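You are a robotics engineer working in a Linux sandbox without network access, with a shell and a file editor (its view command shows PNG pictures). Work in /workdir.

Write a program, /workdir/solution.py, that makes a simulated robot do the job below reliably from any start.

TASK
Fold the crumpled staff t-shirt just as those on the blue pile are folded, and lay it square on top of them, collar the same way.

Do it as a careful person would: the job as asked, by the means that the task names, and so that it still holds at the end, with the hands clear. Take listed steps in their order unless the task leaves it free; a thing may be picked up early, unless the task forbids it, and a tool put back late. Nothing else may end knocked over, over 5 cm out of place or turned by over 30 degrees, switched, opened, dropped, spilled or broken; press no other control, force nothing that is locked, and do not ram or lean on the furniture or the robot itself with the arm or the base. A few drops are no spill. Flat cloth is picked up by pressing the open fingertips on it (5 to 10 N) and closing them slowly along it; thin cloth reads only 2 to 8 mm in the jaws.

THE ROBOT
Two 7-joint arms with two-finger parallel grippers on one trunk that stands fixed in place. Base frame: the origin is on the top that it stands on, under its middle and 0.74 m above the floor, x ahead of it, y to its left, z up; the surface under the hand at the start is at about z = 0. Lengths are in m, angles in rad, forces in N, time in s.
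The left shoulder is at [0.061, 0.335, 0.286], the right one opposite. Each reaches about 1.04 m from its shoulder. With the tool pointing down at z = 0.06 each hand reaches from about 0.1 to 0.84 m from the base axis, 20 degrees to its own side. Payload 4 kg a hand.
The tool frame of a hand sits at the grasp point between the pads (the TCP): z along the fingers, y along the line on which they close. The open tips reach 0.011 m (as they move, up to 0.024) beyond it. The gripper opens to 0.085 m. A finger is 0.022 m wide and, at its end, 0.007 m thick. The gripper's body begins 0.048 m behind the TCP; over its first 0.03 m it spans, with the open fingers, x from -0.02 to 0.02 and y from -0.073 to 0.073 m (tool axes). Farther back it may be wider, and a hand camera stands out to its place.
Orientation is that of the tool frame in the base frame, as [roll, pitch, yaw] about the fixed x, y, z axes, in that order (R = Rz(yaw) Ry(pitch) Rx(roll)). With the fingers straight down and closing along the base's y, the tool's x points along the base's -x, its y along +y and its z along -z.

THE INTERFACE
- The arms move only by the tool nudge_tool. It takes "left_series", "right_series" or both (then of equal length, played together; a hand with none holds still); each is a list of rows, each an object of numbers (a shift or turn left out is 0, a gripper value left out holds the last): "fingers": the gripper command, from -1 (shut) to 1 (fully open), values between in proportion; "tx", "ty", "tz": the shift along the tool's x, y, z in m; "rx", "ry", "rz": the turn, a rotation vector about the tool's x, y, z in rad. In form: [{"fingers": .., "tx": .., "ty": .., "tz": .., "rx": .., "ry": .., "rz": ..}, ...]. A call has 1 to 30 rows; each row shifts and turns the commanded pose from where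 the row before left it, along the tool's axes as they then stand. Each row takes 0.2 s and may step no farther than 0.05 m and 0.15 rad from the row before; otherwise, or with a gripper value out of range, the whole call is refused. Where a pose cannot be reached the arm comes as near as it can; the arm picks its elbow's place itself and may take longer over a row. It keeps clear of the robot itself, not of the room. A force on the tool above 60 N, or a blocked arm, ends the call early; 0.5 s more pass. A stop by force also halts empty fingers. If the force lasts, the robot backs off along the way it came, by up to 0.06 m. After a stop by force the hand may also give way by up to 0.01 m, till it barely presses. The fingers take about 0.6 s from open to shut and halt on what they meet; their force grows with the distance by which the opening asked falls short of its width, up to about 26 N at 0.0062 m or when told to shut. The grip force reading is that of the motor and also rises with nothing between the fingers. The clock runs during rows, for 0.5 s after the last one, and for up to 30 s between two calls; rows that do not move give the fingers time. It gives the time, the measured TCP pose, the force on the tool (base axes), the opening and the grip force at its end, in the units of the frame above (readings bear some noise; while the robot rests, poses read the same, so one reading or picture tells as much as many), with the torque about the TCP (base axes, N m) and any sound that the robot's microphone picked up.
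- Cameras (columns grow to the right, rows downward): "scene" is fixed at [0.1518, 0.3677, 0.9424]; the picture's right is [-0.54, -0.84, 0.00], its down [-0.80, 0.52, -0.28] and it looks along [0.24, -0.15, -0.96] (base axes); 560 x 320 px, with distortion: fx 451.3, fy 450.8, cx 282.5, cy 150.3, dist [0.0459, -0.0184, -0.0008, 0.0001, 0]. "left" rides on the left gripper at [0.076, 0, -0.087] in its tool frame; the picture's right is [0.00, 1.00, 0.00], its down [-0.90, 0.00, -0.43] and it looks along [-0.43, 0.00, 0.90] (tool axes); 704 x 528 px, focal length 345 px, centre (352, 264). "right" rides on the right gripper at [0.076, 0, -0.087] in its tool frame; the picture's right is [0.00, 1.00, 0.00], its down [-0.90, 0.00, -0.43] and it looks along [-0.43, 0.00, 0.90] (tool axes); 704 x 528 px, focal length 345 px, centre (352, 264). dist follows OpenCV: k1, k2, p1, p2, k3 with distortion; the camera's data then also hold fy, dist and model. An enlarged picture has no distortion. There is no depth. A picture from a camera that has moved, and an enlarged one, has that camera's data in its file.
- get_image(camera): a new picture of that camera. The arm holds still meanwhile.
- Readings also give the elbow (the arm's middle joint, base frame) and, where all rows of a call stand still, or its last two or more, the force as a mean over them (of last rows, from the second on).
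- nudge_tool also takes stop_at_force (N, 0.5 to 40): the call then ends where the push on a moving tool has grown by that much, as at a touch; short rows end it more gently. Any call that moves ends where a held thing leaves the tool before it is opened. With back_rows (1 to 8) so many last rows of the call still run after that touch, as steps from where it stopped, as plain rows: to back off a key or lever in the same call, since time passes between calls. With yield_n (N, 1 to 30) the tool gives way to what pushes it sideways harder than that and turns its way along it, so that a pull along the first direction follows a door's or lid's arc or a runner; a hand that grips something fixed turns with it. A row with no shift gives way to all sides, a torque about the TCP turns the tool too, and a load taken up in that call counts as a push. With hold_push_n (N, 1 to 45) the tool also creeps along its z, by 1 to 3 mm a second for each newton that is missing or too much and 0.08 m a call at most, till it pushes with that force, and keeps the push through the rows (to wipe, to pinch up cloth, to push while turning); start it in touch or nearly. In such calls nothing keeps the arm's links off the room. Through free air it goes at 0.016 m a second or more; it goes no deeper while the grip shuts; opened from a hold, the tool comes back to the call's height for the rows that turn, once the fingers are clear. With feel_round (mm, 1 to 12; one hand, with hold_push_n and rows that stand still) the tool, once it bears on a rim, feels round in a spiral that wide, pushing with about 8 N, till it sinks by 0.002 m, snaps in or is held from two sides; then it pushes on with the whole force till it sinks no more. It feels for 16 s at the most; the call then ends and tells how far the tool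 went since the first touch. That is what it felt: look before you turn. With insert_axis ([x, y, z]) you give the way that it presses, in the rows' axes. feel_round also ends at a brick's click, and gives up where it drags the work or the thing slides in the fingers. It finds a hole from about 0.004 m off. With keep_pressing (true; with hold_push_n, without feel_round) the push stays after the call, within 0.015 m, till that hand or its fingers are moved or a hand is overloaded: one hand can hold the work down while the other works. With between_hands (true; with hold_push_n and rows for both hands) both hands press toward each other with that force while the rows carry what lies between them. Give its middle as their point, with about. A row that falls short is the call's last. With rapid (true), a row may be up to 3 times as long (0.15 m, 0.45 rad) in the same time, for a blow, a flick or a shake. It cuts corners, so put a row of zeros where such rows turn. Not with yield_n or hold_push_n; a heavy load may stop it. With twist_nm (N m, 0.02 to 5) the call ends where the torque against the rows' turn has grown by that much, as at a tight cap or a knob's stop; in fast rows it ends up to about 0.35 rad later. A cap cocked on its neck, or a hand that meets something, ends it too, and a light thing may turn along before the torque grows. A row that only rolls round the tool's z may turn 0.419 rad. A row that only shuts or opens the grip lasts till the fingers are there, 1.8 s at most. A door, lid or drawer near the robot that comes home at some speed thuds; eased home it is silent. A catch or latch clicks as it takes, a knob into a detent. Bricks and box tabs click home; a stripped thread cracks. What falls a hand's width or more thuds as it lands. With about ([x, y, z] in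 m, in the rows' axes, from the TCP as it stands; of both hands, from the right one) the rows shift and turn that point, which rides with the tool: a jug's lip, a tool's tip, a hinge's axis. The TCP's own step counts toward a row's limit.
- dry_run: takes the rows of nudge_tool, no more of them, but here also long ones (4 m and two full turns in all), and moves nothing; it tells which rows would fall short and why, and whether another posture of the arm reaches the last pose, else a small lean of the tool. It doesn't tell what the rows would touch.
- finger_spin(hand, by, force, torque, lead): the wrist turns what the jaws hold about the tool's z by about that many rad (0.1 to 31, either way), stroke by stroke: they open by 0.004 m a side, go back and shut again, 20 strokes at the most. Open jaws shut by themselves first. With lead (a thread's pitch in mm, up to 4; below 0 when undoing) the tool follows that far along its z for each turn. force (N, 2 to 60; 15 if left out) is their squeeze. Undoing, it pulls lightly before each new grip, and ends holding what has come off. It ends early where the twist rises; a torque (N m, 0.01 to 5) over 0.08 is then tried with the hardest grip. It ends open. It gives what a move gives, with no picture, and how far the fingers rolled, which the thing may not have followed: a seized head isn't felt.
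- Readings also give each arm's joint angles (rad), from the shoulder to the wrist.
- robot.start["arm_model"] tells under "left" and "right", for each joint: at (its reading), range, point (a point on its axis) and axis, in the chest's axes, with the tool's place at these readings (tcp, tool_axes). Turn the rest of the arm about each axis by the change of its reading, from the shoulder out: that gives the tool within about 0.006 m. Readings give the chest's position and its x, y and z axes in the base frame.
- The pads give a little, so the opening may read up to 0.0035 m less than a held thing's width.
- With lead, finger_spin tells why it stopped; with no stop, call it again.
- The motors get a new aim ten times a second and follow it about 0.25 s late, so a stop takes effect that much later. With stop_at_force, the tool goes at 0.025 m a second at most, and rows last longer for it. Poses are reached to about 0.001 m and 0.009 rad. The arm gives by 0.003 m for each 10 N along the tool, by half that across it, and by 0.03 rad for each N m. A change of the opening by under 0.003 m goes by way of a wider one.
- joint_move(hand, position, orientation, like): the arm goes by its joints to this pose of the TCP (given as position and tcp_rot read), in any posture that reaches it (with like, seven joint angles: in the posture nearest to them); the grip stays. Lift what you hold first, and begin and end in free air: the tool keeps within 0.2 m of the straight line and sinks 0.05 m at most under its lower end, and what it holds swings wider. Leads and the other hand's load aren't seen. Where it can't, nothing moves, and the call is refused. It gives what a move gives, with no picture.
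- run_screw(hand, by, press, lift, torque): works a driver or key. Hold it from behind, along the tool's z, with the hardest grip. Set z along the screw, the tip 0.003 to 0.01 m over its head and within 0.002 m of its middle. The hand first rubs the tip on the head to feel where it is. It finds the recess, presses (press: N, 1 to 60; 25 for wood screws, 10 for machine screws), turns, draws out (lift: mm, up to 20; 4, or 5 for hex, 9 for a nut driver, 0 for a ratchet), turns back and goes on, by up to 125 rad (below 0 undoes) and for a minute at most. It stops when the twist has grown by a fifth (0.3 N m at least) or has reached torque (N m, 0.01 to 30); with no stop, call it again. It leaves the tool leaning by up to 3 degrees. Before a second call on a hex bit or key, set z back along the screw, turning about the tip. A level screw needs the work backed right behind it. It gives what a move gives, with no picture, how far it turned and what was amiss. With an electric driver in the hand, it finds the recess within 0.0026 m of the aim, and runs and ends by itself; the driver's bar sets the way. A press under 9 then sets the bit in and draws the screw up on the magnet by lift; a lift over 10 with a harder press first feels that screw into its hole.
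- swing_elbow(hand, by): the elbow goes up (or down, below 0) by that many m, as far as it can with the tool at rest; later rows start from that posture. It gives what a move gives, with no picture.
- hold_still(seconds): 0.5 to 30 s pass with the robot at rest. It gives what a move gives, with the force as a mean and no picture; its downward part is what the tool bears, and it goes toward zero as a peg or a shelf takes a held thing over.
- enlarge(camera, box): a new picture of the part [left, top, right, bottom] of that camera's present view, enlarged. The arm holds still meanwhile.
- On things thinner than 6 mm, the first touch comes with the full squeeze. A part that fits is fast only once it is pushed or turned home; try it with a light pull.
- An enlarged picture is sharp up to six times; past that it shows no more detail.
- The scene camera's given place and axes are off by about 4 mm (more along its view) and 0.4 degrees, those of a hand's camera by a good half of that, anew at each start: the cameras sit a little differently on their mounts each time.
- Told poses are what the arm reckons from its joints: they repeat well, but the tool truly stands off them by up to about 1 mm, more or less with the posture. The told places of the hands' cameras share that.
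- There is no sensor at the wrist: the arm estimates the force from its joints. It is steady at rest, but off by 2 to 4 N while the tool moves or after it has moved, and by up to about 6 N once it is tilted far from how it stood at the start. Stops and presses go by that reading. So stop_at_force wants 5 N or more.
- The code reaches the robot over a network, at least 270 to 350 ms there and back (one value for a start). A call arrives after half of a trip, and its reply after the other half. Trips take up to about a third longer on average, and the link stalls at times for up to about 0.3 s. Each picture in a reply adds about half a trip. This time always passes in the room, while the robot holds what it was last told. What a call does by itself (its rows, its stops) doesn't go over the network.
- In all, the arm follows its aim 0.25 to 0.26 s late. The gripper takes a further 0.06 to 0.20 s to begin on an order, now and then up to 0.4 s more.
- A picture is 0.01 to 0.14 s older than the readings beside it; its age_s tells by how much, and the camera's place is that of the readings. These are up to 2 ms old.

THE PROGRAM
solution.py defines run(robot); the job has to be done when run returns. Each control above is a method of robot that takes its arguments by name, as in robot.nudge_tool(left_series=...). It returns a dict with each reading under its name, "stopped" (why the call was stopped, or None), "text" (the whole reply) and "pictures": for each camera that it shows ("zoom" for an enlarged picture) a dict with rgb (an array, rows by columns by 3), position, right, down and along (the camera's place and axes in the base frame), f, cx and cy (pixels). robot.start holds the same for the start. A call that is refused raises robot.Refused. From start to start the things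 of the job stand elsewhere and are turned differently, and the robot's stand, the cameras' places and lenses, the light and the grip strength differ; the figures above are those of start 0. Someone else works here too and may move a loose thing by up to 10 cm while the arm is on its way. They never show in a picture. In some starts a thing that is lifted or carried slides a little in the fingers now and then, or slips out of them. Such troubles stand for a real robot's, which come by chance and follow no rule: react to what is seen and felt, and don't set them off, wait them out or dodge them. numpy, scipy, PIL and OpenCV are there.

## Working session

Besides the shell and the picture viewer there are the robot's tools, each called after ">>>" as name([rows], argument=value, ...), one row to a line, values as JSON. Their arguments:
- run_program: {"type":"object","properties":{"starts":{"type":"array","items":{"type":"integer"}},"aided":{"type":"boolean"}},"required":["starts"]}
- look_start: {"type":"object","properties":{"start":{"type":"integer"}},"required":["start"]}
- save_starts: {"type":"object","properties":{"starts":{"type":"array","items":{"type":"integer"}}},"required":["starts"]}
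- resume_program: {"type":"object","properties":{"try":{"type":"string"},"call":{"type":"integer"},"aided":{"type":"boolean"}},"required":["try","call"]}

Start 0 reads:
t: 0.0
left_position: [0.423, 0.4923, 0.3254]
left_tcp_rot: [3.14, 0.001, 3.141]
left_force: [0.0, 0.0, 0.0]
left_moment: [0.0, 0.0, 0.0]
left_opening: 0.0853
left_grip_force: 0.1
left_joint angles: [0.255, 0.265, 0.892, 1.58, -0.208, 1.395, -2.487]
left_elbow: [0.1729, 0.3089, 0.6908]
right_position: [0.376, 0.0016, 0.325]
right_tcp_rot: [3.138, 0.002, -3.14]
right_force: [0.0, 0.0, 0.0]
right_moment: [0.0, 0.0, 0.0]
right_opening: 0.0853
right_grip_force: 0.2
right_joint angles: [0.859, 0.353, 0.079, 1.365, -0.028, 1.421, 2.361]
right_elbow: [0.1592, -0.223, 0.6809]
chest position: [-0.0001, -0.0001, 0.2858]
chest axes: [[1.0, 0.0, 0.0], [0.0, 1.0, 0.0], [0.0, 0.0, 1.0]]
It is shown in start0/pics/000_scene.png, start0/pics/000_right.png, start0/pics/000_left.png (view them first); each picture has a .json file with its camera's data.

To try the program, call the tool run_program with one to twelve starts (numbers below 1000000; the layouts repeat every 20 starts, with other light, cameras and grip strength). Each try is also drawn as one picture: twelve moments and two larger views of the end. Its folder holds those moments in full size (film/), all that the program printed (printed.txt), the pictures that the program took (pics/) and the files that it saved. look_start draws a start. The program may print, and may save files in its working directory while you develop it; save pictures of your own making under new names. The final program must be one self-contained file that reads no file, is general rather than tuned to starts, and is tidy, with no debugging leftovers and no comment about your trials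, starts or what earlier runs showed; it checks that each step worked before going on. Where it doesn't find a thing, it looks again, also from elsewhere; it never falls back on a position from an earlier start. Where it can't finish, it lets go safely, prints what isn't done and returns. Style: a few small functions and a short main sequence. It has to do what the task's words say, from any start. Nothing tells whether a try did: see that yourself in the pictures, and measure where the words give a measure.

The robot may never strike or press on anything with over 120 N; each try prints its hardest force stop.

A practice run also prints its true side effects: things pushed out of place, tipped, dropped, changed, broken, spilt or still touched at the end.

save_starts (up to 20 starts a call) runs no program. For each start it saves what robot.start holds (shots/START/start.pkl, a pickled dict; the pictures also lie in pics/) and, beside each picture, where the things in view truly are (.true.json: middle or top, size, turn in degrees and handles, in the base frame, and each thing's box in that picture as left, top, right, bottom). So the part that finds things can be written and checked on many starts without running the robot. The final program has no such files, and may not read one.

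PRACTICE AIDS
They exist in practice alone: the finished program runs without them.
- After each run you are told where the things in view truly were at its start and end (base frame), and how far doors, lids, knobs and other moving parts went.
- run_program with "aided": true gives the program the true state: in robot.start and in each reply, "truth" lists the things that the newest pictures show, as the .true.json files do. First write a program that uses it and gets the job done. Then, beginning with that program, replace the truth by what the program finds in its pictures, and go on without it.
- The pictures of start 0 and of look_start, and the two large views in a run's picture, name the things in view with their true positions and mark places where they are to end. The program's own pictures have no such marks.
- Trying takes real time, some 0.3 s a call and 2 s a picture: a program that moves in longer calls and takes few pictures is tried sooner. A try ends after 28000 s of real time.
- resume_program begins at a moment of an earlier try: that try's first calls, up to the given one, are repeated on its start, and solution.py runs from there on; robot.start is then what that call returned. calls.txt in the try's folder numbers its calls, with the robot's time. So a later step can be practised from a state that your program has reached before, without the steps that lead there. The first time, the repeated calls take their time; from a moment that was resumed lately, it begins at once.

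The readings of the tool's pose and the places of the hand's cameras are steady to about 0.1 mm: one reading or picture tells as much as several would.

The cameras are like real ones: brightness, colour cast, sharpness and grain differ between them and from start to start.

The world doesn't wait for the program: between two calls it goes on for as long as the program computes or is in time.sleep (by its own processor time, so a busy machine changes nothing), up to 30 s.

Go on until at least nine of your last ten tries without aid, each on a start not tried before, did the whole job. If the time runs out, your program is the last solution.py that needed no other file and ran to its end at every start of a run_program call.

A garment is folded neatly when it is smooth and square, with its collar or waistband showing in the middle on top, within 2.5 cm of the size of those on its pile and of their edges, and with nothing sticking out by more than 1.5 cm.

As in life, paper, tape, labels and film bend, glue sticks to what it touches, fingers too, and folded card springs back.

```bash
cd /workdir; ls -laR . | head -50; cat start0/pics/*.json; nproc; free -g; python3 -c "import numpy, scipy, cv2; print(numpy.__version__, scipy.__version__, cv2.__version__)"; pip list 2>/dev/null
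```

```text
.:
total 16
drwxr-xr-x  4 agent agent 4096 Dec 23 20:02 .
drwxr-xr-x 22 root  root  4096 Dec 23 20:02 ..
drwxr-xr-x  2 agent agent 4096 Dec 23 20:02 pics
drwxr-xr-x  3 agent agent 4096 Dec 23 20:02 start0

./pics:
total 8
drwxr-xr-x 2 agent agent 4096 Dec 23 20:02 .
drwxr-xr-x 4 agent agent 4096 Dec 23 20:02 ..

./start0:
total 12
drwxr-xr-x 3 agent agent 4096 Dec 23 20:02 .
drwxr-xr-x 4 agent agent 4096 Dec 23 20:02 ..
drwxr-xr-x 2 agent agent 4096 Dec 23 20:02 pics

./start0/pics:
total 1056
drwxr-xr-x 2 agent agent   4096 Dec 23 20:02 .
drwxr-xr-x 3 agent agent   4096 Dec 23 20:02 ..
-rw-r--r-- 1 agent agent    195 Jan  1  1970 000_left.json
-rw-r--r-- 1 agent agent 356210 Jan  1  1970 000_left.png
-rw-r--r-- 1 agent agent    196 Jan  1  1970 000_right.json
-rw-r--r-- 1 agent agent 466535 Jan  1  1970 000_right.png
-rw-r--r-- 1 agent agent    278 Jan  1  1970 000_scene.json
-rw-r--r-- 1 agent agent 236931 Jan  1  1970 000_scene.png
{"position": [0.3459, 0.4926, 0.4109], "right": [0.0002, 1.0, 0.0027], "down": [0.9019, -0.0015, 0.4318], "along": [0.4318, 0.0024, -0.9019], "f": 344.8, "cx": 352.0, "cy": 264.0, "age_s": 0.026}{"position": [0.2987, 0.0018, 0.4121], "right": [-0.0004, 1.0, 0.0039], "down": [0.9021, -0.0013, 0.4317], "along": [0.4317, 0.0037, -0.9021], "f": 344.8, "cx": 352.0, "cy": 264.0, "age_s": 0.037}{"position": [0.1518, 0.3677, 0.9424], "right": [-0.5448, -0.8386, 0.0], "down": [-0.8047, 0.5228, -0.2812], "along": [0.2358, -0.1532, -0.9597], "f": 451.3, "cx": 282.5, "cy": 150.3, "fy": 450.8, "dist": [0.0459, -0.0184, -0.0008, 0.0001, 0], "model": "radial", "age_s": 0.069}2
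               total        used        free      shared  buff/cache   available
Mem:               3           0           3           0           0           3
Swap:              0           0           0
2.3.5 1.16.1 4.12.0
```

View /workdir/start0/pics/000_scene.png

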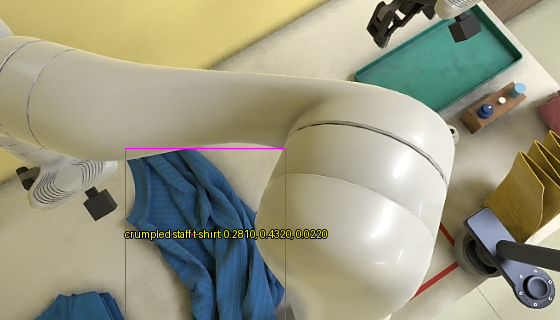

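View /workdir/start0/pics/000_left.png

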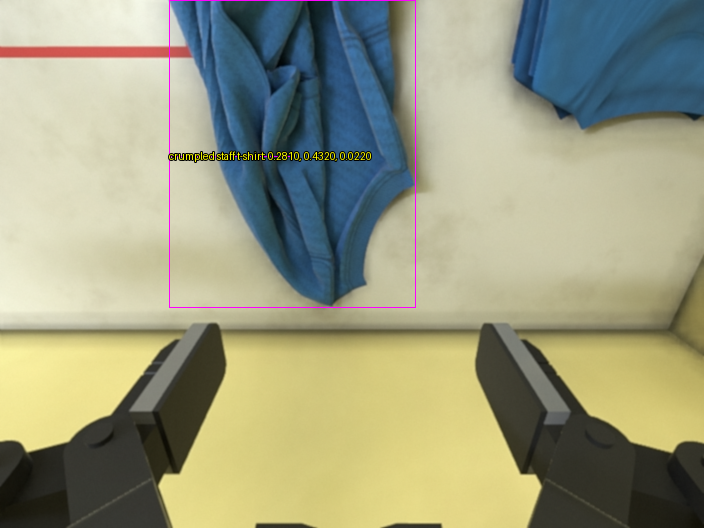

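View /workdir/start0/pics/000_right.png

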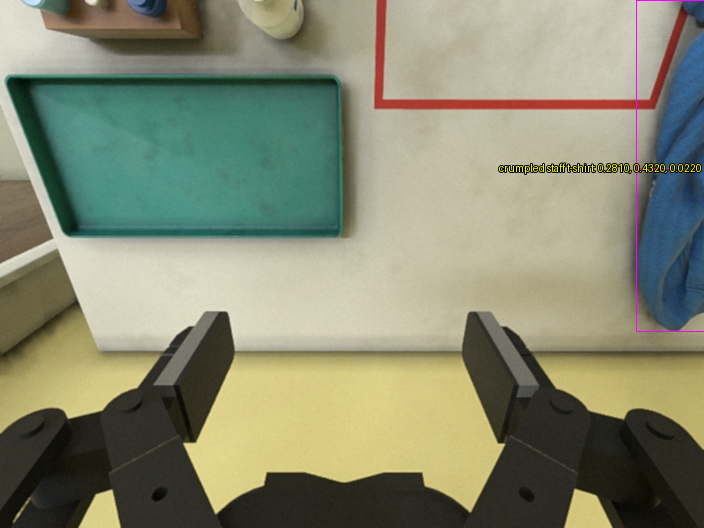

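>>> save_starts(starts=[0,1,2,3,4,5,6,7,8,9,10,11,12,13,14,15,16,17,18,19])

```text
shots/0: start.pkl, pics/000_scene.true.json, pics/000_right.true.json, pics/000_left.true.json
shots/1: start.pkl, pics/000_scene.true.json, pics/000_right.true.json, pics/000_left.true.json
shots/2: start.pkl, pics/000_scene.true.json, pics/000_right.true.json, pics/000_left.true.json
shots/3: start.pkl, pics/000_scene.true.json, pics/000_right.true.json, pics/000_left.true.json
shots/4: start.pkl, pics/000_scene.true.json, pics/000_right.true.json, pics/000_left.true.json
shots/5: start.pkl, pics/000_scene.true.json, pics/000_right.true.json, pics/000_left.true.json
shots/6: start.pkl, pics/000_scene.true.json, pics/000_right.true.json, pics/000_left.true.json
shots/7: start.pkl, pics/000_scene.true.json, pics/000_right.true.json, pics/000_left.true.json
shots/8: start.pkl, pics/000_scene.true.json, pics/000_right.true.json, pics/000_left.true.json
shots/9: start.pkl, pics/000_scene.true.json, pics/000_right.true.json, pics/000_left.true.json
shots/10: start.pkl, pics/000_scene.true.json, pics/000_right.true.json, pics/000_left.true.json
shots/11: start.pkl, pics/000_scene.true.json, pics/000_right.true.json, pics/000_left.true.json
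shots/12: start.pkl, pics/000_scene.true.json, pics/000_right.true.json, pics/000_left.true.json
shots/13: start.pkl, pics/000_scene.true.json, pics/000_right.true.json, pics/000_left.true.json
shots/14: start.pkl, pics/000_scene.true.json, pics/000_right.true.json, pics/000_left.true.json
shots/15: start.pkl, pics/000_scene.true.json, pics/000_right.true.json, pics/000_left.true.json
shots/16: start.pkl, pics/000_scene.true.json, pics/000_right.true.json, pics/000_left.true.json
shots/17: start.pkl, pics/000_scene.true.json, pics/000_right.true.json, pics/000_left.true.json
shots/18: start.pkl, pics/000_scene.true.json, pics/000_right.true.json, pics/000_left.true.json
shots/19: start.pkl, pics/000_scene.true.json, pics/000_right.true.json, pics/000_left.true.json
```

>>> look_start(start=1)

```text
t: 0.0
left_position: [0.4096, 0.475, 0.3506]
left_tcp_rot: [-3.141, 0.0, -3.142]
left_force: [0.0, 0.0, 0.0]
left_moment: [0.0, 0.0, 0.0]
left_opening: 0.0852
left_grip_force: 0.0
left_joint angles: [0.087, 0.166, 0.586, 1.56, -0.093, 1.443, -2.635]
left_elbow: [0.1329, 0.33, 0.7001]
right_position: [0.3759, 0.0061, 0.3471]
right_tcp_rot: [3.141, 0.0, 3.141]
right_force: [0.0, 0.0, 0.0]
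right_moment: [0.0, 0.0, 0.0]
right_opening: 0.0852
right_grip_force: 0.1
right_joint angles: [0.829, 0.358, 0.024, 1.288, -0.009, 1.496, 2.335]
right_elbow: [0.1629, -0.225, 0.6802]
chest position: [-0.0001, -0.0, 0.2857]
chest axes: [[1.0, -0.0002, 0.0], [0.0002, 1.0, 0.0], [0.0, 0.0, 1.0]]
pictures: runs/002_start1/pics/000_scene.png, runs/002_start1/pics/000_right.png, runs/002_start1/pics/000_left.png
```

```bash
cd /workdir; for i in 0 1 2; do echo == $i; for c in scene left right; do cat shots/$i/pics/000_$c.true.json; echo; done; done
python3 -c "
import pickle
s=pickle.load(open('shots/0/start.pkl','rb'))
for k,v in s.items():
    if k!='pictures': print(k,v)
    else:
        for c,p in v.items(): print(c,{a:(b if a!='rgb' else b.shape) for a,b in p.items()})
"
mkdir -p dev; python3 -c "
import cv2,numpy as np
for c,(w,h) in dict(scene=(420,240),left=(352,264),right=(352,264)).items():
    ims=[cv2.resize(cv2.imread(f'shots/{i}/pics/000_{c}.png'),(w,h),interpolation=cv2.INTER_AREA) for i in range(20)]
    for i,m in enumerate(ims): cv2.putText(m,str(i),(5,20),0,0.7,(0,0,255),2)
    cv2.imwrite(f'dev/all_{c}.png',np.vstack([np.hstack(ims[r*4:r*4+4]) for r in range(5)]))
"
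```

```text
== 0
{"time_s": 0.0, "things": [{"name": "crumpled staff t-shirt", "centre": [0.281, 0.432, 0.022], "corners": [[0.589, 0.44, 0.007], [0.573, 0.513, 0.002], [0.036, 0.518, 0.008], [0.188, 0.325, 0.015]], "top_z": 0.081, "own_corners": [[0.177, 0.532, 0.002], [0.161, 0.4, 0.001], [0.17, 0.547, 0.025], [0.369, 0.436, 0.027]], "lies_open": 0.27, "neck": [0.492, 0.52, 0.002], "box": [125, 148, 285, 323]}]}
{"time_s": 0.0, "things": [{"name": "crumpled staff t-shirt", "centre": [0.281, 0.432, 0.022], "corners": [[0.589, 0.44, 0.007], [0.573, 0.513, 0.002], [0.036, 0.518, 0.008], [0.188, 0.325, 0.015]], "top_z": 0.081, "own_corners": [[0.177, 0.532, 0.002], [0.161, 0.4, 0.001], [0.17, 0.547, 0.025], [0.369, 0.436, 0.027]], "lies_open": 0.27, "neck": [0.492, 0.52, 0.002], "box": [169, 0, 415, 307]}]}
{"time_s": 0.0, "things": [{"name": "crumpled staff t-shirt", "centre": [0.281, 0.432, 0.022], "corners": [[0.589, 0.44, 0.007], [0.573, 0.513, 0.002], [0.036, 0.518, 0.008], [0.188, 0.325, 0.015]], "top_z": 0.081, "own_corners": [[0.177, 0.532, 0.002], [0.161, 0.4, 0.001], [0.17, 0.547, 0.025], [0.369, 0.436, 0.027]], "lies_open": 0.27, "neck": [0.492, 0.52, 0.002], "box": [636, 0, 704, 331]}]}
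== 1
{"time_s": 0.0, "things": [{"name": "crumpled staff t-shirt", "centre": [0.264, 0.473, 0.021], "corners": [[0.572, 0.487, 0.007], [0.554, 0.559, 0.002], [0.018, 0.555, 0.008], [0.173, 0.364, 0.015]], "top_z": 0.081, "own_corners": [[0.158, 0.571, 0.002], [0.144, 0.439, 0.001], [0.151, 0.586, 0.025], [0.352, 0.479, 0.027]], "lies_open": 0.27, "neck": [0.474, 0.565, 0.002], "box": [199, 84, 376, 226]}]}
{"time_s": 0.0, "things": [{"name": "crumpled staff t-shirt", "centre": [0.264, 0.473, 0.021], "corners": [[0.572, 0.487, 0.007], [0.554, 0.559, 0.002], [0.018, 0.555, 0.008], [0.173, 0.364, 0.015]], "top_z": 0.081, "own_corners": [[0.158, 0.571, 0.002], [0.144, 0.439, 0.001], [0.151, 0.586, 0.025], [0.352, 0.479, 0.027]], "lies_open": 0.27, "neck": [0.474, 0.565, 0.002], "box": [241, 0, 465, 293]}]}
{"time_s": 0.0, "things": [{"name": "crumpled staff t-shirt", "centre": [0.264, 0.473, 0.021], "corners": [[0.572, 0.487, 0.007], [0.554, 0.559, 0.002], [0.018, 0.555, 0.008], [0.173, 0.364, 0.015]], "top_z": 0.081, "own_corners": [[0.158, 0.571, 0.002], [0.144, 0.439, 0.001], [0.151, 0.586, 0.025], [0.352, 0.479, 0.027]], "lies_open": 0.27, "neck": [0.474, 0.565, 0.002], "box": [661, 55, 704, 317]}]}
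== 2
{"time_s": 0.0, "things": [{"name": "crumpled staff t-shirt", "centre": [0.243, 0.455, 0.021], "corners": [[0.541, 0.504, 0.002], [0.008, 0.566, 0.007], [0.139, 0.358, 0.015], [0.55, 0.43, 0.007]], "top_z": 0.081, "own_corners": [[0.15, 0.565, 0.002], [0.12, 0.436, 0.001], [0.145, 0.581, 0.025], [0.331, 0.449, 0.027]], "lies_open": 0.27, "neck": [0.462, 0.52, 0.002], "box": [189, 121, 397, 240]}]}
{"time_s": 0.0, "things": [{"name": "crumpled staff t-shirt", "centre": [0.243, 0.455, 0.021], "corners": [[0.541, 0.504, 0.002], [0.008, 0.566, 0.007], [0.139, 0.358, 0.015], [0.55, 0.43, 0.007]], "top_z": 0.081, "own_corners": [[0.15, 0.565, 0.002], [0.12, 0.436, 0.001], [0.145, 0.581, 0.025], [0.331, 0.449, 0.027]], "lies_open": 0.27, "neck": [0.462, 0.52, 0.002], "box": [259, 0, 460, 273]}]}
{"time_s": 0.0, "things": [{"name": "crumpled staff t-shirt", "centre": [0.243, 0.455, 0.021], "corners": [[0.541, 0.504, 0.002], [0.008, 0.566, 0.007], [0.139, 0.358, 0.015], [0.55, 0.43, 0.007]], "top_z": 0.081, "own_corners": [[0.15, 0.565, 0.002], [0.12, 0.436, 0.001], [0.145, 0.581, 0.025], [0.331, 0.449, 0.027]], "lies_open": 0.27, "neck": [0.462, 0.52, 0.002], "box": [691, 235, 704, 332]}]}
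stopped None
text t: 0.0
left_position: [0.423, 0.4923, 0.3254]
left_tcp_rot: [3.14, 0.001, 3.141]
left_force: [0.0, 0.0, 0.0]
left_moment: [0.0, 0.0, 0.0]
left_opening: 0.0853
left_grip_force: 0.1
left_joint angles: [0.255, 0.265, 0.892, 1.58, -0.208, 1.395, -2.487]
left_elbow: [0.1729, 0.3089, 0.6908]
right_position: [0.376, 0.0016, 0.325]
right_tcp_rot: [3.138, 0.002, -3.14]
right_force: [0.0, 0.0, 0.0]
right_moment: [0.0, 0.0, 0.0]
right_opening: 0.0853
right_grip_force: 0.2
right_joint angles: [0.859, 0.353, 0.079, 1.365, -0.028, 1.421, 2.361]
right_elbow: [0.1592, -0.223, 0.6809]
chest position: [-0.0001, -0.0001, 0.2858]
chest axes: [[1.0, 0.0, 0.0], [0.0, 1.0, 0.0], [0.0, 0.0, 1.0]]
t 0.0
left_position [0.423, 0.4923, 0.3254]
left_tcp_rot [3.14, 0.001, 3.141]
left_force [0.0, 0.0, 0.0]
left_moment [0.0, 0.0, 0.0]
left_opening 0.0853
left_grip_force 0.1
left_joint angles [0.255, 0.265, 0.892, 1.58, -0.208, 1.395, -2.487]
left_elbow [0.1729, 0.3089, 0.6908]
right_position [0.376, 0.0016, 0.325]
right_tcp_rot [3.138, 0.002, -3.14]
right_force [0.0, 0.0, 0.0]
right_moment [0.0, 0.0, 0.0]
right_opening 0.0853
right_grip_force 0.2
right_joint angles [0.859, 0.353, 0.079, 1.365, -0.028, 1.421, 2.361]
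right_elbow [0.1592, -0.223, 0.6809]
chest position [-0.0001, -0.0001, 0.2858]
chest axes [[1.0, 0.0, 0.0], [0.0, 1.0, 0.0], [0.0, 0.0, 1.0]]
scene {'position': array([0.1518, 0.3677, 0.9424]), 'right': array([-0.5448, -0.8386,  0.    ]), 'down': array([-0.8047,  0.5228, -0.2812]), 'along': array([ 0.2358, -0.1532, -0.9597]), 'f': 451.3, 'cx': 282.5, 'cy': 150.3, 'fy': 450.8, 'dist': array([ 0.0459, -0.0184, -0.0008,  0.0001,  0.    ]), 'model': 'radial', 'age_s': 0.069, 'rgb': (320, 560, 3)}
right {'position': array([0.2987, 0.0018, 0.4121]), 'right': array([-4.0e-04,  1.0e+00,  3.9e-03]), 'down': array([ 0.9021, -0.0013,  0.4317]), 'along': array([ 0.4317,  0.0037, -0.9021]), 'f': 344.8, 'cx': 352.0, 'cy': 264.0, 'age_s': 0.037, 'rgb': (528, 704, 3)}
left {'position': array([0.3459, 0.4926, 0.4109]), 'right': array([2.0e-04, 1.0e+00, 2.7e-03]), 'down': array([ 0.9019, -0.0015,  0.4318]), 'along': array([ 0.4318,  0.0024, -0.9019]), 'f': 344.8, 'cx': 352.0, 'cy': 264.0, 'age_s': 0.026, 'rgb': (528, 704, 3)}
arm_model {'left': {'at': [0.25482, 0.26459, 0.89151, 1.58022, -0.20804, 1.39434, -2.4864], 'range': [[-3.05433, 3.05433], [-2.19911, 2.19911], [-3.05433, 3.05433], [0.03491, 2.53073], [-3.05433, 3.05433], [-2.04204, 2.04204], [-3.05433, 3.05433]], 'point': [[0.06, 0.33, -0.1283], [0.0614, 0.3352, 0.0], [0.1162, 0.3275, 0.2031], [0.173, 0.3086, 0.4049], [0.3393, 0.4287, 0.3675], [0.4221, 0.4922, 0.3491], [0.4225, 0.4923, 0.1816]], 'axis': [[0.0, 0.0, -1.0], [0.2521, 0.9677, 0.0], [0.253, -0.0659, 0.9652], [-0.5684, 0.7972, 0.2034], [0.7805, 0.6007, -0.1733], [-0.6099, 0.7925, 0.0001], [0.0018, 0.0015, -1.0]], 'slides': [False, False, False, False, False, False, False], 'tcp': [0.4228, 0.4925, 0.0396], 'tool_axes': [[-1.0, -0.0007, -0.0018], [-0.0007, 1.0, 0.0015], [0.0018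, 0.0015, -1.0]]}, 'right': {'at': [0.85853, 0.35256, 0.07819, 1.36572, -0.02827, 1.42105, 2.36213], 'range': [[-3.05433, 3.05433], [-2.19911, 2.19911], [-3.05433, 3.05433], [0.03491, 2.53073], [-3.05433, 3.05433], [-2.04204, 2.04204], [-3.05433, 3.05433]], 'point': [[0.06, -0.33, -0.1283], [0.0641, -0.3335, 0.0], [0.1164, -0.2827, 0.1975], [0.1594, -0.2232, 0.3947], [0.3013, -0.0735, 0.3642], [0.3756, 0.0004, 0.3487], [0.3758, 0.001, 0.1813]], 'axis': [[0.0, 0.0, 1.0], [-0.7569, 0.6536, 0.0], [-0.2257, -0.2614, -0.9385], [-0.7066, 0.7071, -0.027], [-0.7026, -0.6965, 0.1459], [-0.7039, 0.7103, 0.001], [-0.0017, -0.003, 1.0]], 'slides': [False, False, False, False, False, False, False], 'tcp': [0.376, 0.0014, 0.0392], 'tool_axes': [[-1.0, -0.0015, -0.0017], [-0.0015, 1.0, 0.003], [0.0017, 0.003, -1.0]]}}
```

View /workdir/dev/all_scene.png

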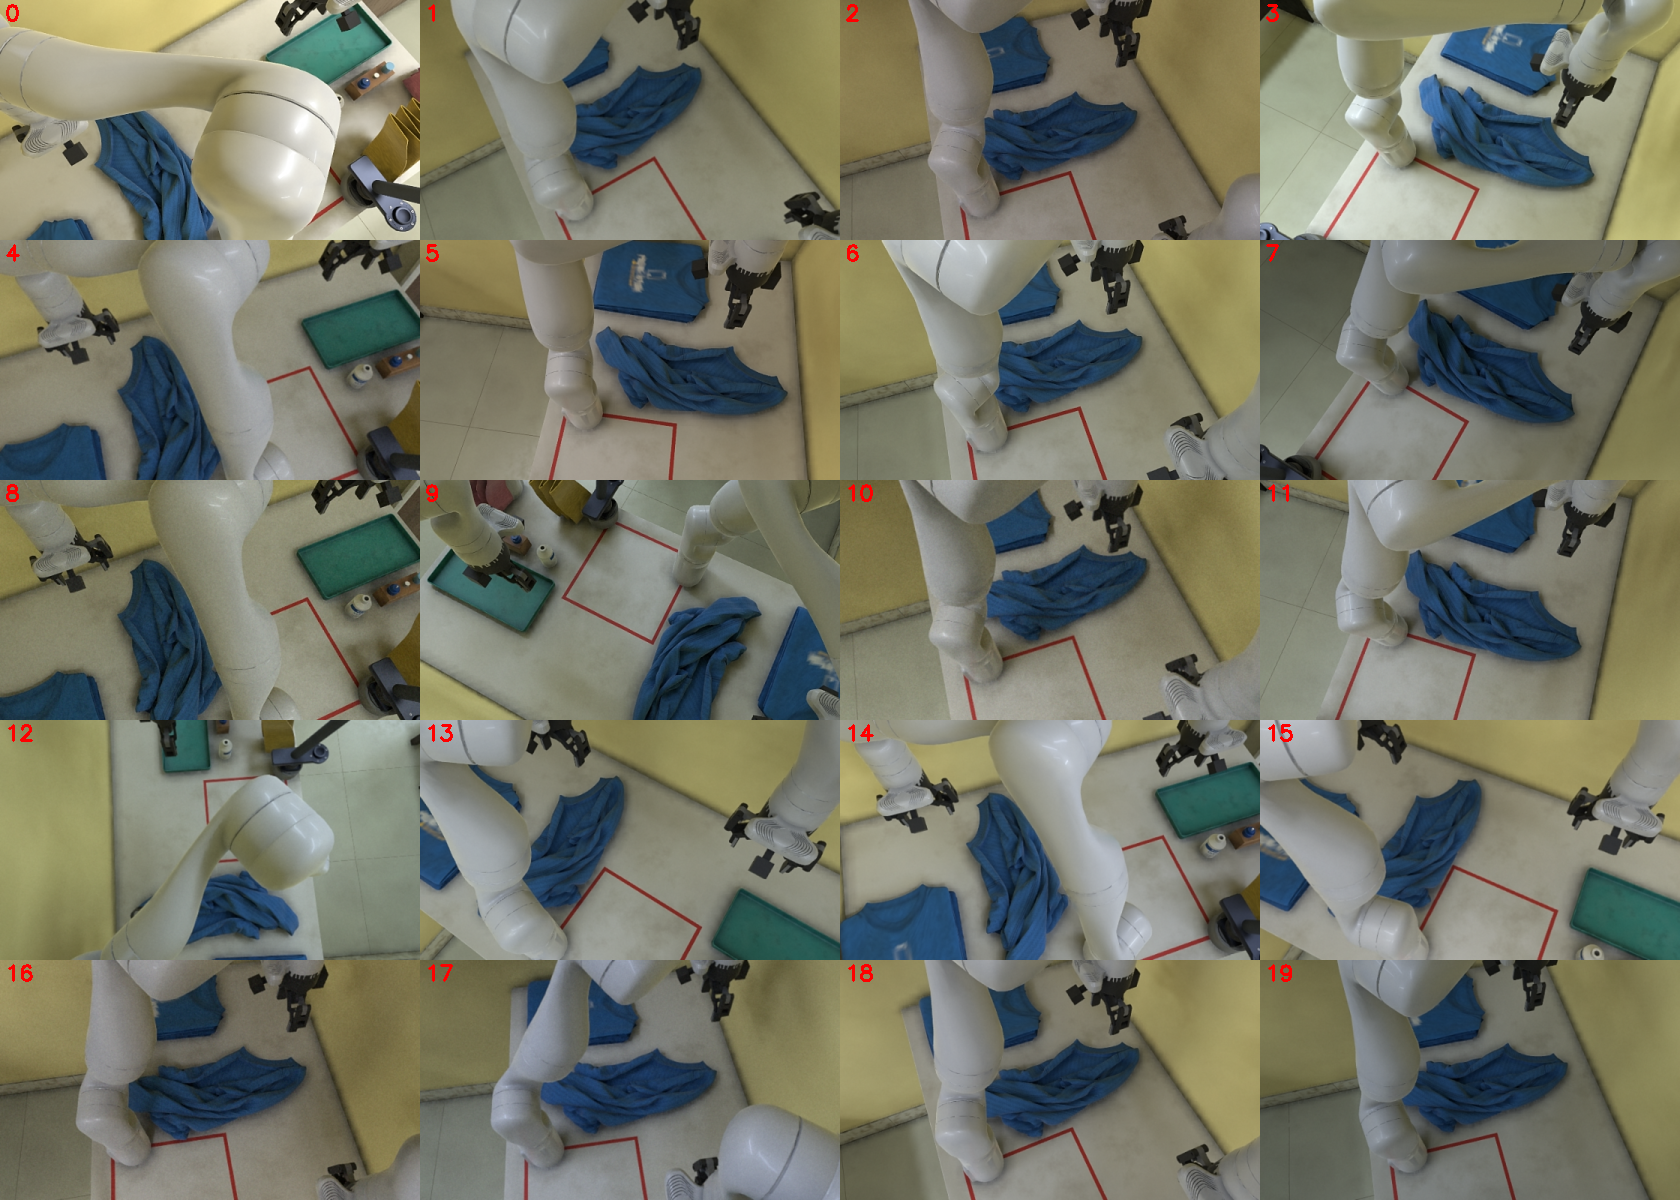

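View /workdir/dev/all_left.png

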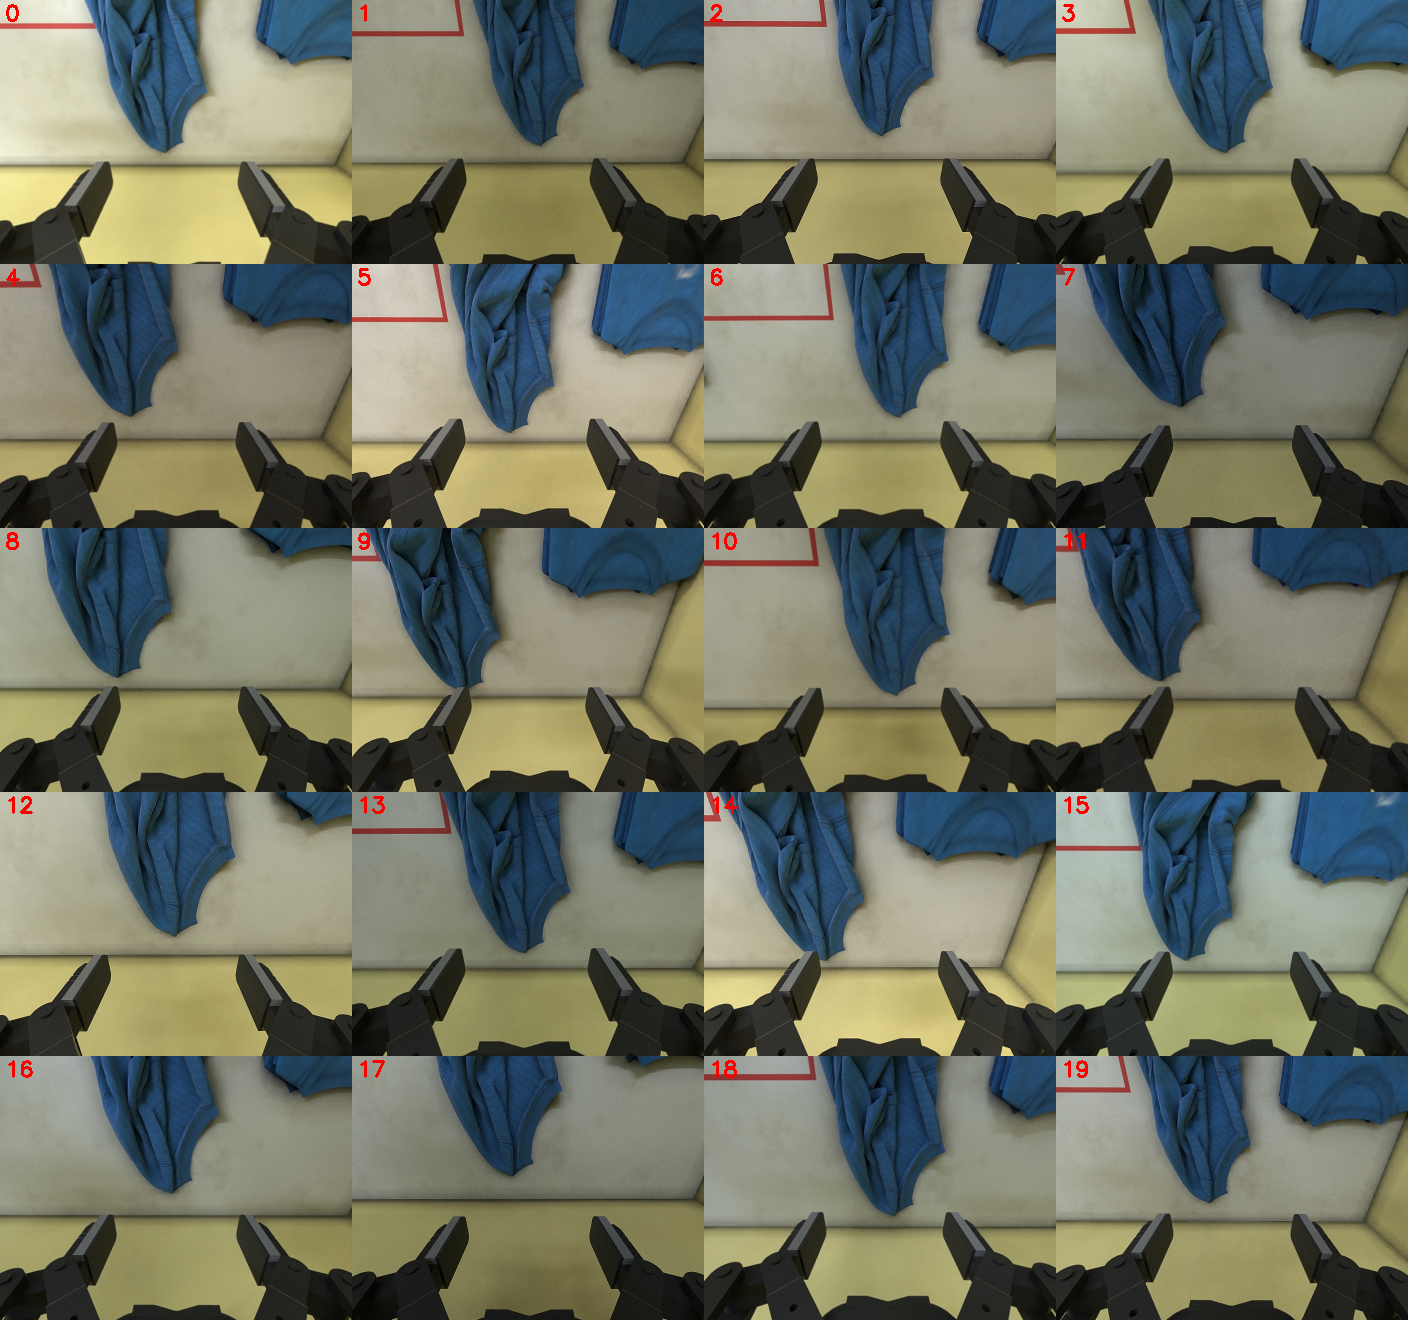

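View /workdir/dev/all_right.png

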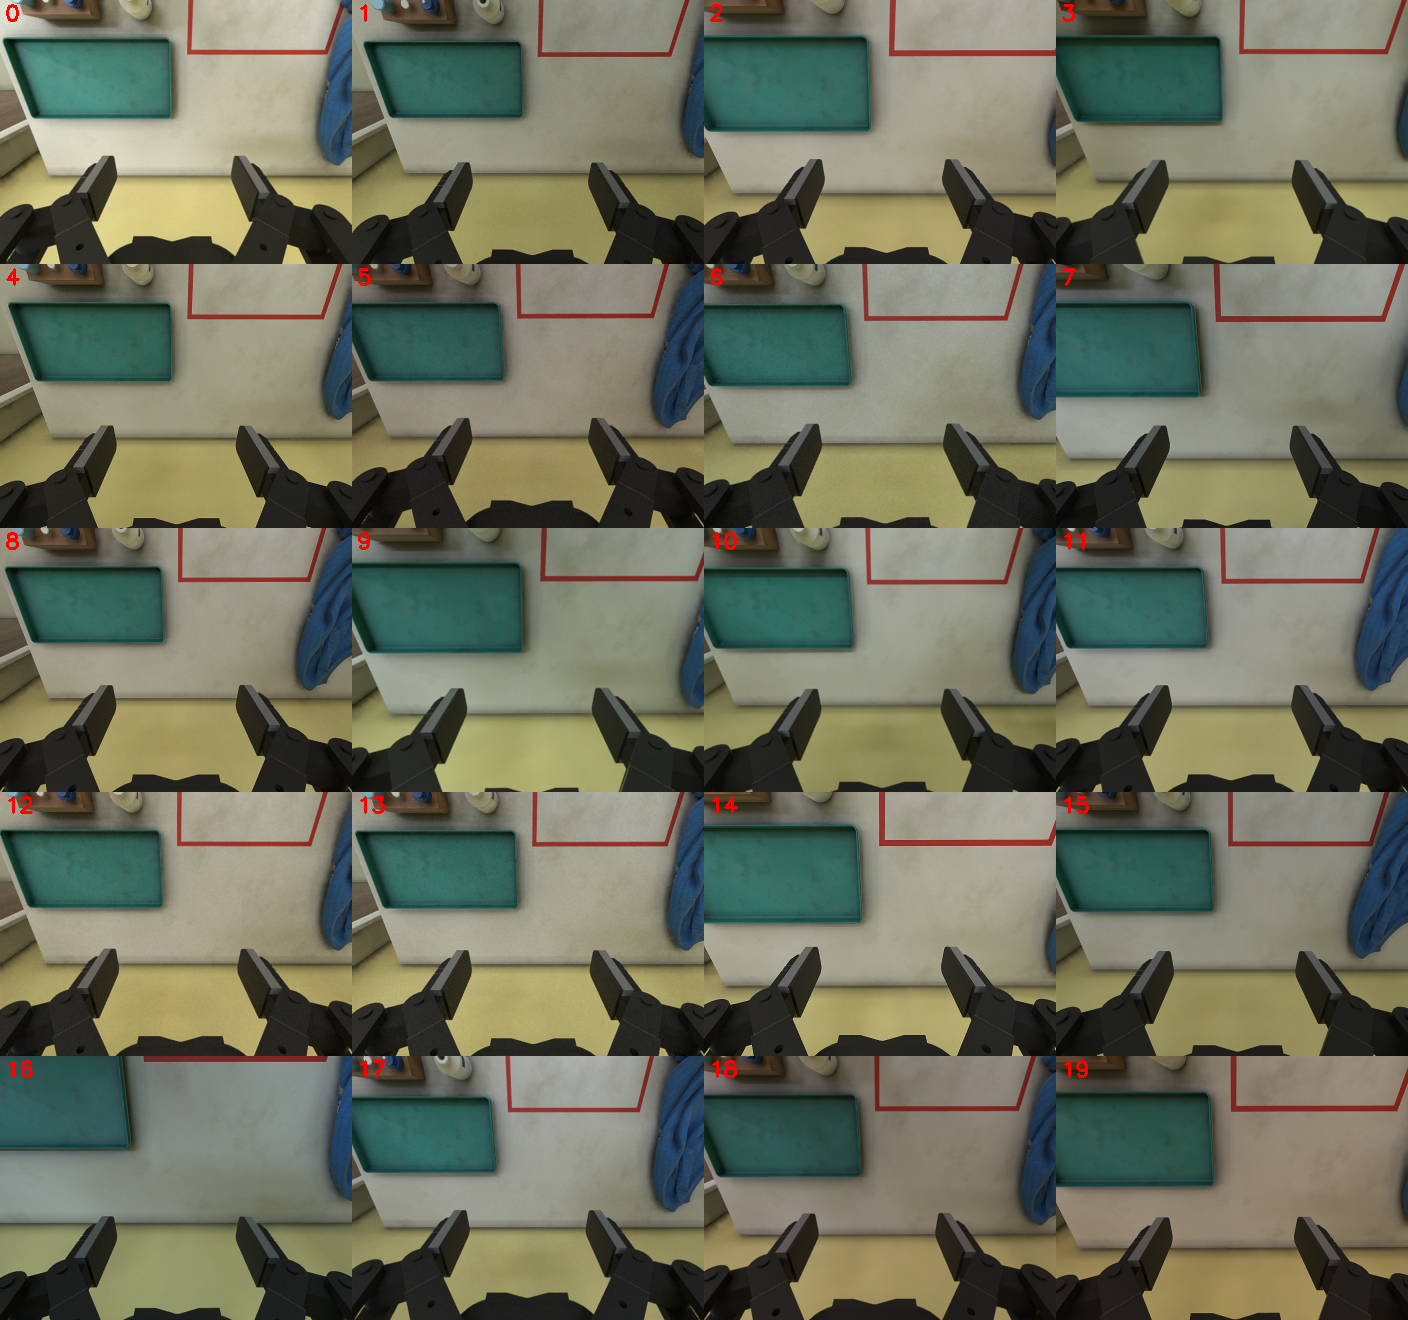

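```bash
cd /workdir; python3 -c "
import json,pickle,numpy as np
for i in range(20):
    names=set()
    for c in ['scene','left','right']:
        t=json.load(open(f'shots/{i}/pics/000_{c}.true.json'))
        for th in t['things']: names.add(th['name'])
    t=json.load(open(f'shots/{i}/pics/000_left.true.json'))['things'][0]
    s=pickle.load(open(f'shots/{i}/start.pkl','rb'))
    d=np.array(t['neck'])-t['centre']
    print(i,names,t['centre'],t['neck'],round(np.degrees(np.arctan2(d[1],d[0])),1),t['top_z'],t['lies_open'],s['pictures']['scene']['position'],s['pictures']['scene']['f'],s['pictures']['left']['f'], s['arm_model']['left']['point'][0], s['arm_model']['right']['point'][0])
"
```

```text
0 {'crumpled staff t-shirt'} [0.281, 0.432, 0.022] [0.492, 0.52, 0.002] 22.6 0.081 0.27 [0.1518 0.3677 0.9424] 451.3 344.8 [0.06, 0.33, -0.1283] [0.06, -0.33, -0.1283]
1 {'crumpled staff t-shirt'} [0.264, 0.473, 0.021] [0.474, 0.565, 0.002] 23.7 0.081 0.27 [0.1117 0.1121 0.9282] 451.3 344.8 [0.06, 0.33, -0.1283] [0.06, -0.33, -0.1283]
2 {'crumpled staff t-shirt'} [0.243, 0.455, 0.021] [0.462, 0.52, 0.002] 16.5 0.081 0.27 [ 0.1523 -0.0047  0.8867] 451.3 344.8 [0.06, 0.33, -0.1283] [0.06, -0.33, -0.1283]
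3 {'crumpled staff t-shirt', 'folded staff t-shirt'} [0.255, 0.477, 0.021] [0.467, 0.563, 0.002] 22.1 0.081 0.26 [0.3706 0.1664 0.9428] 451.3 344.8 [0.06, 0.33, -0.1283] [0.06, -0.33, -0.1283]
4 {'crumpled staff t-shirt', 'folded staff t-shirt'} [0.251, 0.463, 0.021] [0.469, 0.531, 0.002] 17.3 0.081 0.27 [0.0083 0.4313 0.9195] 451.3 344.8 [0.06, 0.33, -0.1283] [0.06, -0.33, -0.1283]
5 {'crumpled staff t-shirt'} [0.285, 0.465, 0.021] [0.504, 0.529, 0.002] 16.3 0.081 0.27 [0.2183 0.0948 0.9186] 451.3 344.8 [0.06, 0.33, -0.1283] [0.06, -0.33, -0.1283]
6 {'crumpled staff t-shirt'} [0.237, 0.468, 0.021] [0.451, 0.549, 0.002] 20.7 0.081 0.27 [0.1397 0.0141 0.8638] 451.3 344.8 [0.06, 0.33, -0.1283] [0.06, -0.33, -0.1283]
7 {'crumpled staff t-shirt', 'folded staff t-shirt'} [0.231, 0.472, 0.021] [0.444, 0.554, 0.002] 21.1 0.081 0.27 [0.3759 0.2426 0.9585] 451.3 344.8 [0.06, 0.33, -0.1283] [0.06, -0.33, -0.1283]
8 {'crumpled staff t-shirt', 'folded staff t-shirt'} [0.29, 0.446, 0.021] [0.513, 0.497, 0.002] 12.9 0.081 0.27 [0.0704 0.4407 0.9243] 451.3 344.8 [0.06, 0.33, -0.1283] [0.06, -0.33, -0.1283]
9 {'crumpled staff t-shirt', 'folded staff t-shirt'} [0.3, 0.448, 0.021] [0.517, 0.518, 0.002] 17.9 0.081 0.26 [0.4934 0.3627 0.9753] 451.3 344.8 [0.06, 0.33, -0.1283] [0.06, -0.33, -0.1283]
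10 {'crumpled staff t-shirt'} [0.279, 0.462, 0.021] [0.491, 0.548, 0.002] 22.1 0.081 0.27 [0.1516 0.0541 0.8822] 451.3 344.8 [0.06, 0.33, -0.1283] [0.06, -0.33, -0.1283]
11 {'crumpled staff t-shirt', 'folded staff t-shirt'} [0.265, 0.445, 0.021] [0.485, 0.508, 0.002] 16.0 0.081 0.26 [0.3186 0.2492 0.9763] 451.3 344.8 [0.06, 0.33, -0.1283] [0.06, -0.33, -0.1283]
12 {'crumpled staff t-shirt'} [0.269, 0.48, 0.021] [0.483, 0.561, 0.002] 20.7 0.081 0.27 [0.3073 0.3539 0.9432] 348.9 344.8 [0.06, 0.33, -0.1283] [0.06, -0.33, -0.1283]
13 {'crumpled staff t-shirt'} [0.268, 0.446, 0.022] [0.479, 0.534, 0.002] 22.6 0.081 0.27 [0.0409 0.0732 0.8907] 451.3 344.8 [0.06, 0.33, -0.1283] [0.06, -0.33, -0.1283]
14 {'crumpled staff t-shirt', 'folded staff t-shirt'} [0.295, 0.473, 0.021] [0.51, 0.549, 0.002] 19.5 0.081 0.27 [-0.0019  0.4774  0.9247] 451.3 344.8 [0.06, 0.33, -0.1283] [0.06, -0.33, -0.1283]
15 {'crumpled staff t-shirt', 'folded staff t-shirt'} [0.279, 0.435, 0.021] [0.504, 0.475, 0.002] 10.1 0.081 0.27 [0.0087 0.1266 0.893 ] 451.3 344.8 [0.06, 0.33, -0.1283] [0.06, -0.33, -0.1283]
16 {'crumpled staff t-shirt'} [0.26, 0.445, 0.022] [0.467, 0.543, 0.002] 25.3 0.081 0.27 [0.2271 0.0553 0.8899] 451.3 344.8 [0.06, 0.33, -0.1283] [0.06, -0.33, -0.1283]
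17 {'crumpled staff t-shirt'} [0.262, 0.469, 0.021] [0.473, 0.557, 0.002] 22.6 0.081 0.27 [0.2395 0.026  0.9063] 451.3 344.8 [0.06, 0.33, -0.1283] [0.06, -0.33, -0.1283]
18 {'crumpled staff t-shirt'} [0.286, 0.455, 0.021] [0.497, 0.544, 0.002] 22.9 0.081 0.27 [0.1212 0.0338 0.8813] 451.3 344.8 [0.06, 0.33, -0.1283] [0.06, -0.33, -0.1283]
19 {'crumpled staff t-shirt', 'folded staff t-shirt'} [0.258, 0.474, 0.021] [0.473, 0.553, 0.002] 20.2 0.081 0.26 [0.1817 0.1005 0.9465] 451.3 344.8 [0.06, 0.33, -0.1283] [0.06, -0.33, -0.1283]
```

```bash
cd /workdir; python3 -c "
import json,pickle,numpy as np
for i in range(20):
    for c in ['scene','left','right']:
        t=json.load(open(f'shots/{i}/pics/000_{c}.true.json'))
        for th in t['things']:
            if th['name'].startswith('folded'): print(i,c,th)
" | head -30
```

```text
3 scene {'name': 'folded staff t-shirt', 'centre': [0.195, 0.802, 0.029], 'size': [0.286, 0.372, 0.02], 'yaw': -89.0, 'tilt': 0, 'foot_top_z': [0.02, 0.039], 'box': [243, 31, 410, 121]}
3 left {'name': 'folded staff t-shirt', 'centre': [0.195, 0.802, 0.029], 'size': [0.286, 0.372, 0.02], 'yaw': -89.0, 'tilt': 0, 'foot_top_z': [0.02, 0.039], 'box': [507, 0, 704, 142]}
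3 right {'name': 'folded staff t-shirt', 'centre': [0.195, 0.802, 0.029], 'size': [0.286, 0.372, 0.02], 'yaw': -89.0, 'tilt': 0, 'foot_top_z': [0.02, 0.039]}
4 scene {'name': 'folded staff t-shirt', 'centre': [0.195, 0.802, 0.029], 'size': [0.286, 0.372, 0.02], 'yaw': -89.0, 'tilt': 0, 'foot_top_z': [0.02, 0.039], 'box': [-24, 244, 136, 324]}
4 scene {'name': 'folded staff t-shirt', 'centre': [0.201, 0.794, 0.009], 'size': [0.286, 0.372, 0.02], 'yaw': -91.0, 'tilt': 0, 'foot_top_z': [-0.004, 0.022], 'box': [119, 252, 143, 323]}
4 left {'name': 'folded staff t-shirt', 'centre': [0.195, 0.802, 0.029], 'size': [0.286, 0.372, 0.02], 'yaw': -89.0, 'tilt': 0, 'foot_top_z': [0.02, 0.039], 'box': [462, 0, 704, 129]}
4 left {'name': 'folded staff t-shirt', 'centre': [0.201, 0.794, 0.009], 'size': [0.286, 0.372, 0.02], 'yaw': -91.0, 'tilt': 0, 'foot_top_z': [-0.004, 0.022], 'box': [444, 0, 669, 119]}
4 right {'name': 'folded staff t-shirt', 'centre': [0.195, 0.802, 0.029], 'size': [0.286, 0.372, 0.02], 'yaw': -89.0, 'tilt': 0, 'foot_top_z': [0.02, 0.039]}
4 right {'name': 'folded staff t-shirt', 'centre': [0.201, 0.794, 0.009], 'size': [0.286, 0.372, 0.02], 'yaw': -91.0, 'tilt': 0, 'foot_top_z': [-0.004, 0.022]}
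7 scene {'name': 'folded staff t-shirt', 'centre': [0.195, 0.802, 0.029], 'size': [0.286, 0.372, 0.02], 'yaw': -89.0, 'tilt': 0, 'foot_top_z': [0.02, 0.039], 'box': [267, -22, 419, 114]}
7 scene {'name': 'folded staff t-shirt', 'centre': [0.201, 0.794, 0.009], 'size': [0.286, 0.372, 0.02], 'yaw': -91.0, 'tilt': 0, 'foot_top_z': [-0.004, 0.022], 'box': [261, 55, 413, 120]}
7 left {'name': 'folded staff t-shirt', 'centre': [0.195, 0.802, 0.029], 'size': [0.286, 0.372, 0.02], 'yaw': -89.0, 'tilt': 0, 'foot_top_z': [0.02, 0.039], 'box': [427, 0, 704, 112]}
7 left {'name': 'folded staff t-shirt', 'centre': [0.201, 0.794, 0.009], 'size': [0.286, 0.372, 0.02], 'yaw': -91.0, 'tilt': 0, 'foot_top_z': [-0.004, 0.022], 'box': [409, 0, 653, 102]}
7 right {'name': 'folded staff t-shirt', 'centre': [0.195, 0.802, 0.029], 'size': [0.286, 0.372, 0.02], 'yaw': -89.0, 'tilt': 0, 'foot_top_z': [0.02, 0.039]}
7 right {'name': 'folded staff t-shirt', 'centre': [0.201, 0.794, 0.009], 'size': [0.286, 0.372, 0.02], 'yaw': -91.0, 'tilt': 0, 'foot_top_z': [-0.004, 0.022]}
8 scene {'name': 'folded staff t-shirt', 'centre': [0.195, 0.802, 0.029], 'size': [0.286, 0.372, 0.02], 'yaw': -89.0, 'tilt': 0, 'foot_top_z': [0.02, 0.039], 'box': [-24, 255, 135, 324]}
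8 left {'name': 'folded staff t-shirt', 'centre': [0.195, 0.802, 0.029], 'size': [0.286, 0.372, 0.02], 'yaw': -89.0, 'tilt': 0, 'foot_top_z': [0.02, 0.039], 'box': [506, 0, 704, 60]}
8 right {'name': 'folded staff t-shirt', 'centre': [0.195, 0.802, 0.029], 'size': [0.286, 0.372, 0.02], 'yaw': -89.0, 'tilt': 0, 'foot_top_z': [0.02, 0.039]}
9 scene {'name': 'folded staff t-shirt', 'centre': [0.195, 0.802, 0.029], 'size': [0.286, 0.372, 0.02], 'yaw': -89.0, 'tilt': 0, 'foot_top_z': [0.02, 0.039], 'box': [457, 170, 575, 324]}
9 scene {'name': 'folded staff t-shirt', 'centre': [0.201, 0.794, 0.009], 'size': [0.286, 0.372, 0.02], 'yaw': -91.0, 'tilt': 0, 'foot_top_z': [-0.004, 0.022], 'box': [449, 168, 517, 317]}
9 left {'name': 'folded staff t-shirt', 'centre': [0.195, 0.802, 0.029], 'size': [0.286, 0.372, 0.02], 'yaw': -89.0, 'tilt': 0, 'foot_top_z': [0.02, 0.039], 'box': [393, 0, 704, 140]}
9 left {'name': 'folded staff t-shirt', 'centre': [0.201, 0.794, 0.009], 'size': [0.286, 0.372, 0.02], 'yaw': -91.0, 'tilt': 0, 'foot_top_z': [-0.004, 0.022], 'box': [379, 0, 579, 131]}
9 right {'name': 'folded staff t-shirt', 'centre': [0.195, 0.802, 0.029], 'size': [0.286, 0.372, 0.02], 'yaw': -89.0, 'tilt': 0, 'foot_top_z': [0.02, 0.039]}
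9 right {'name': 'folded staff t-shirt', 'centre': [0.201, 0.794, 0.009], 'size': [0.286, 0.372, 0.02], 'yaw': -91.0, 'tilt': 0, 'foot_top_z': [-0.004, 0.022]}
11 scene {'name': 'folded staff t-shirt', 'centre': [0.195, 0.802, 0.029], 'size': [0.286, 0.372, 0.02], 'yaw': -89.0, 'tilt': 0, 'foot_top_z': [0.02, 0.039], 'box': [251, -22, 377, 91]}
11 scene {'name': 'folded staff t-shirt', 'centre': [0.201, 0.794, 0.009], 'size': [0.286, 0.372, 0.02], 'yaw': -91.0, 'tilt': 0, 'foot_top_z': [-0.004, 0.022], 'box': [254, 71, 360, 97]}
11 left {'name': 'folded staff t-shirt', 'centre': [0.195, 0.802, 0.029], 'size': [0.286, 0.372, 0.02], 'yaw': -89.0, 'tilt': 0, 'foot_top_z': [0.02, 0.039], 'box': [406, 0, 704, 128]}
11 left {'name': 'folded staff t-shirt', 'centre': [0.201, 0.794, 0.009], 'size': [0.286, 0.372, 0.02], 'yaw': -91.0, 'tilt': 0, 'foot_top_z': [-0.004, 0.022], 'box': [391, 0, 608, 119]}
11 right {'name': 'folded staff t-shirt', 'centre': [0.195, 0.802, 0.029], 'size': [0.286, 0.372, 0.02], 'yaw': -89.0, 'tilt': 0, 'foot_top_z': [0.02, 0.039]}
11 right {'name': 'folded staff t-shirt', 'centre': [0.201, 0.794, 0.009], 'size': [0.286, 0.372, 0.02], 'yaw': -91.0, 'tilt': 0, 'foot_top_z': [-0.004, 0.022]}
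```

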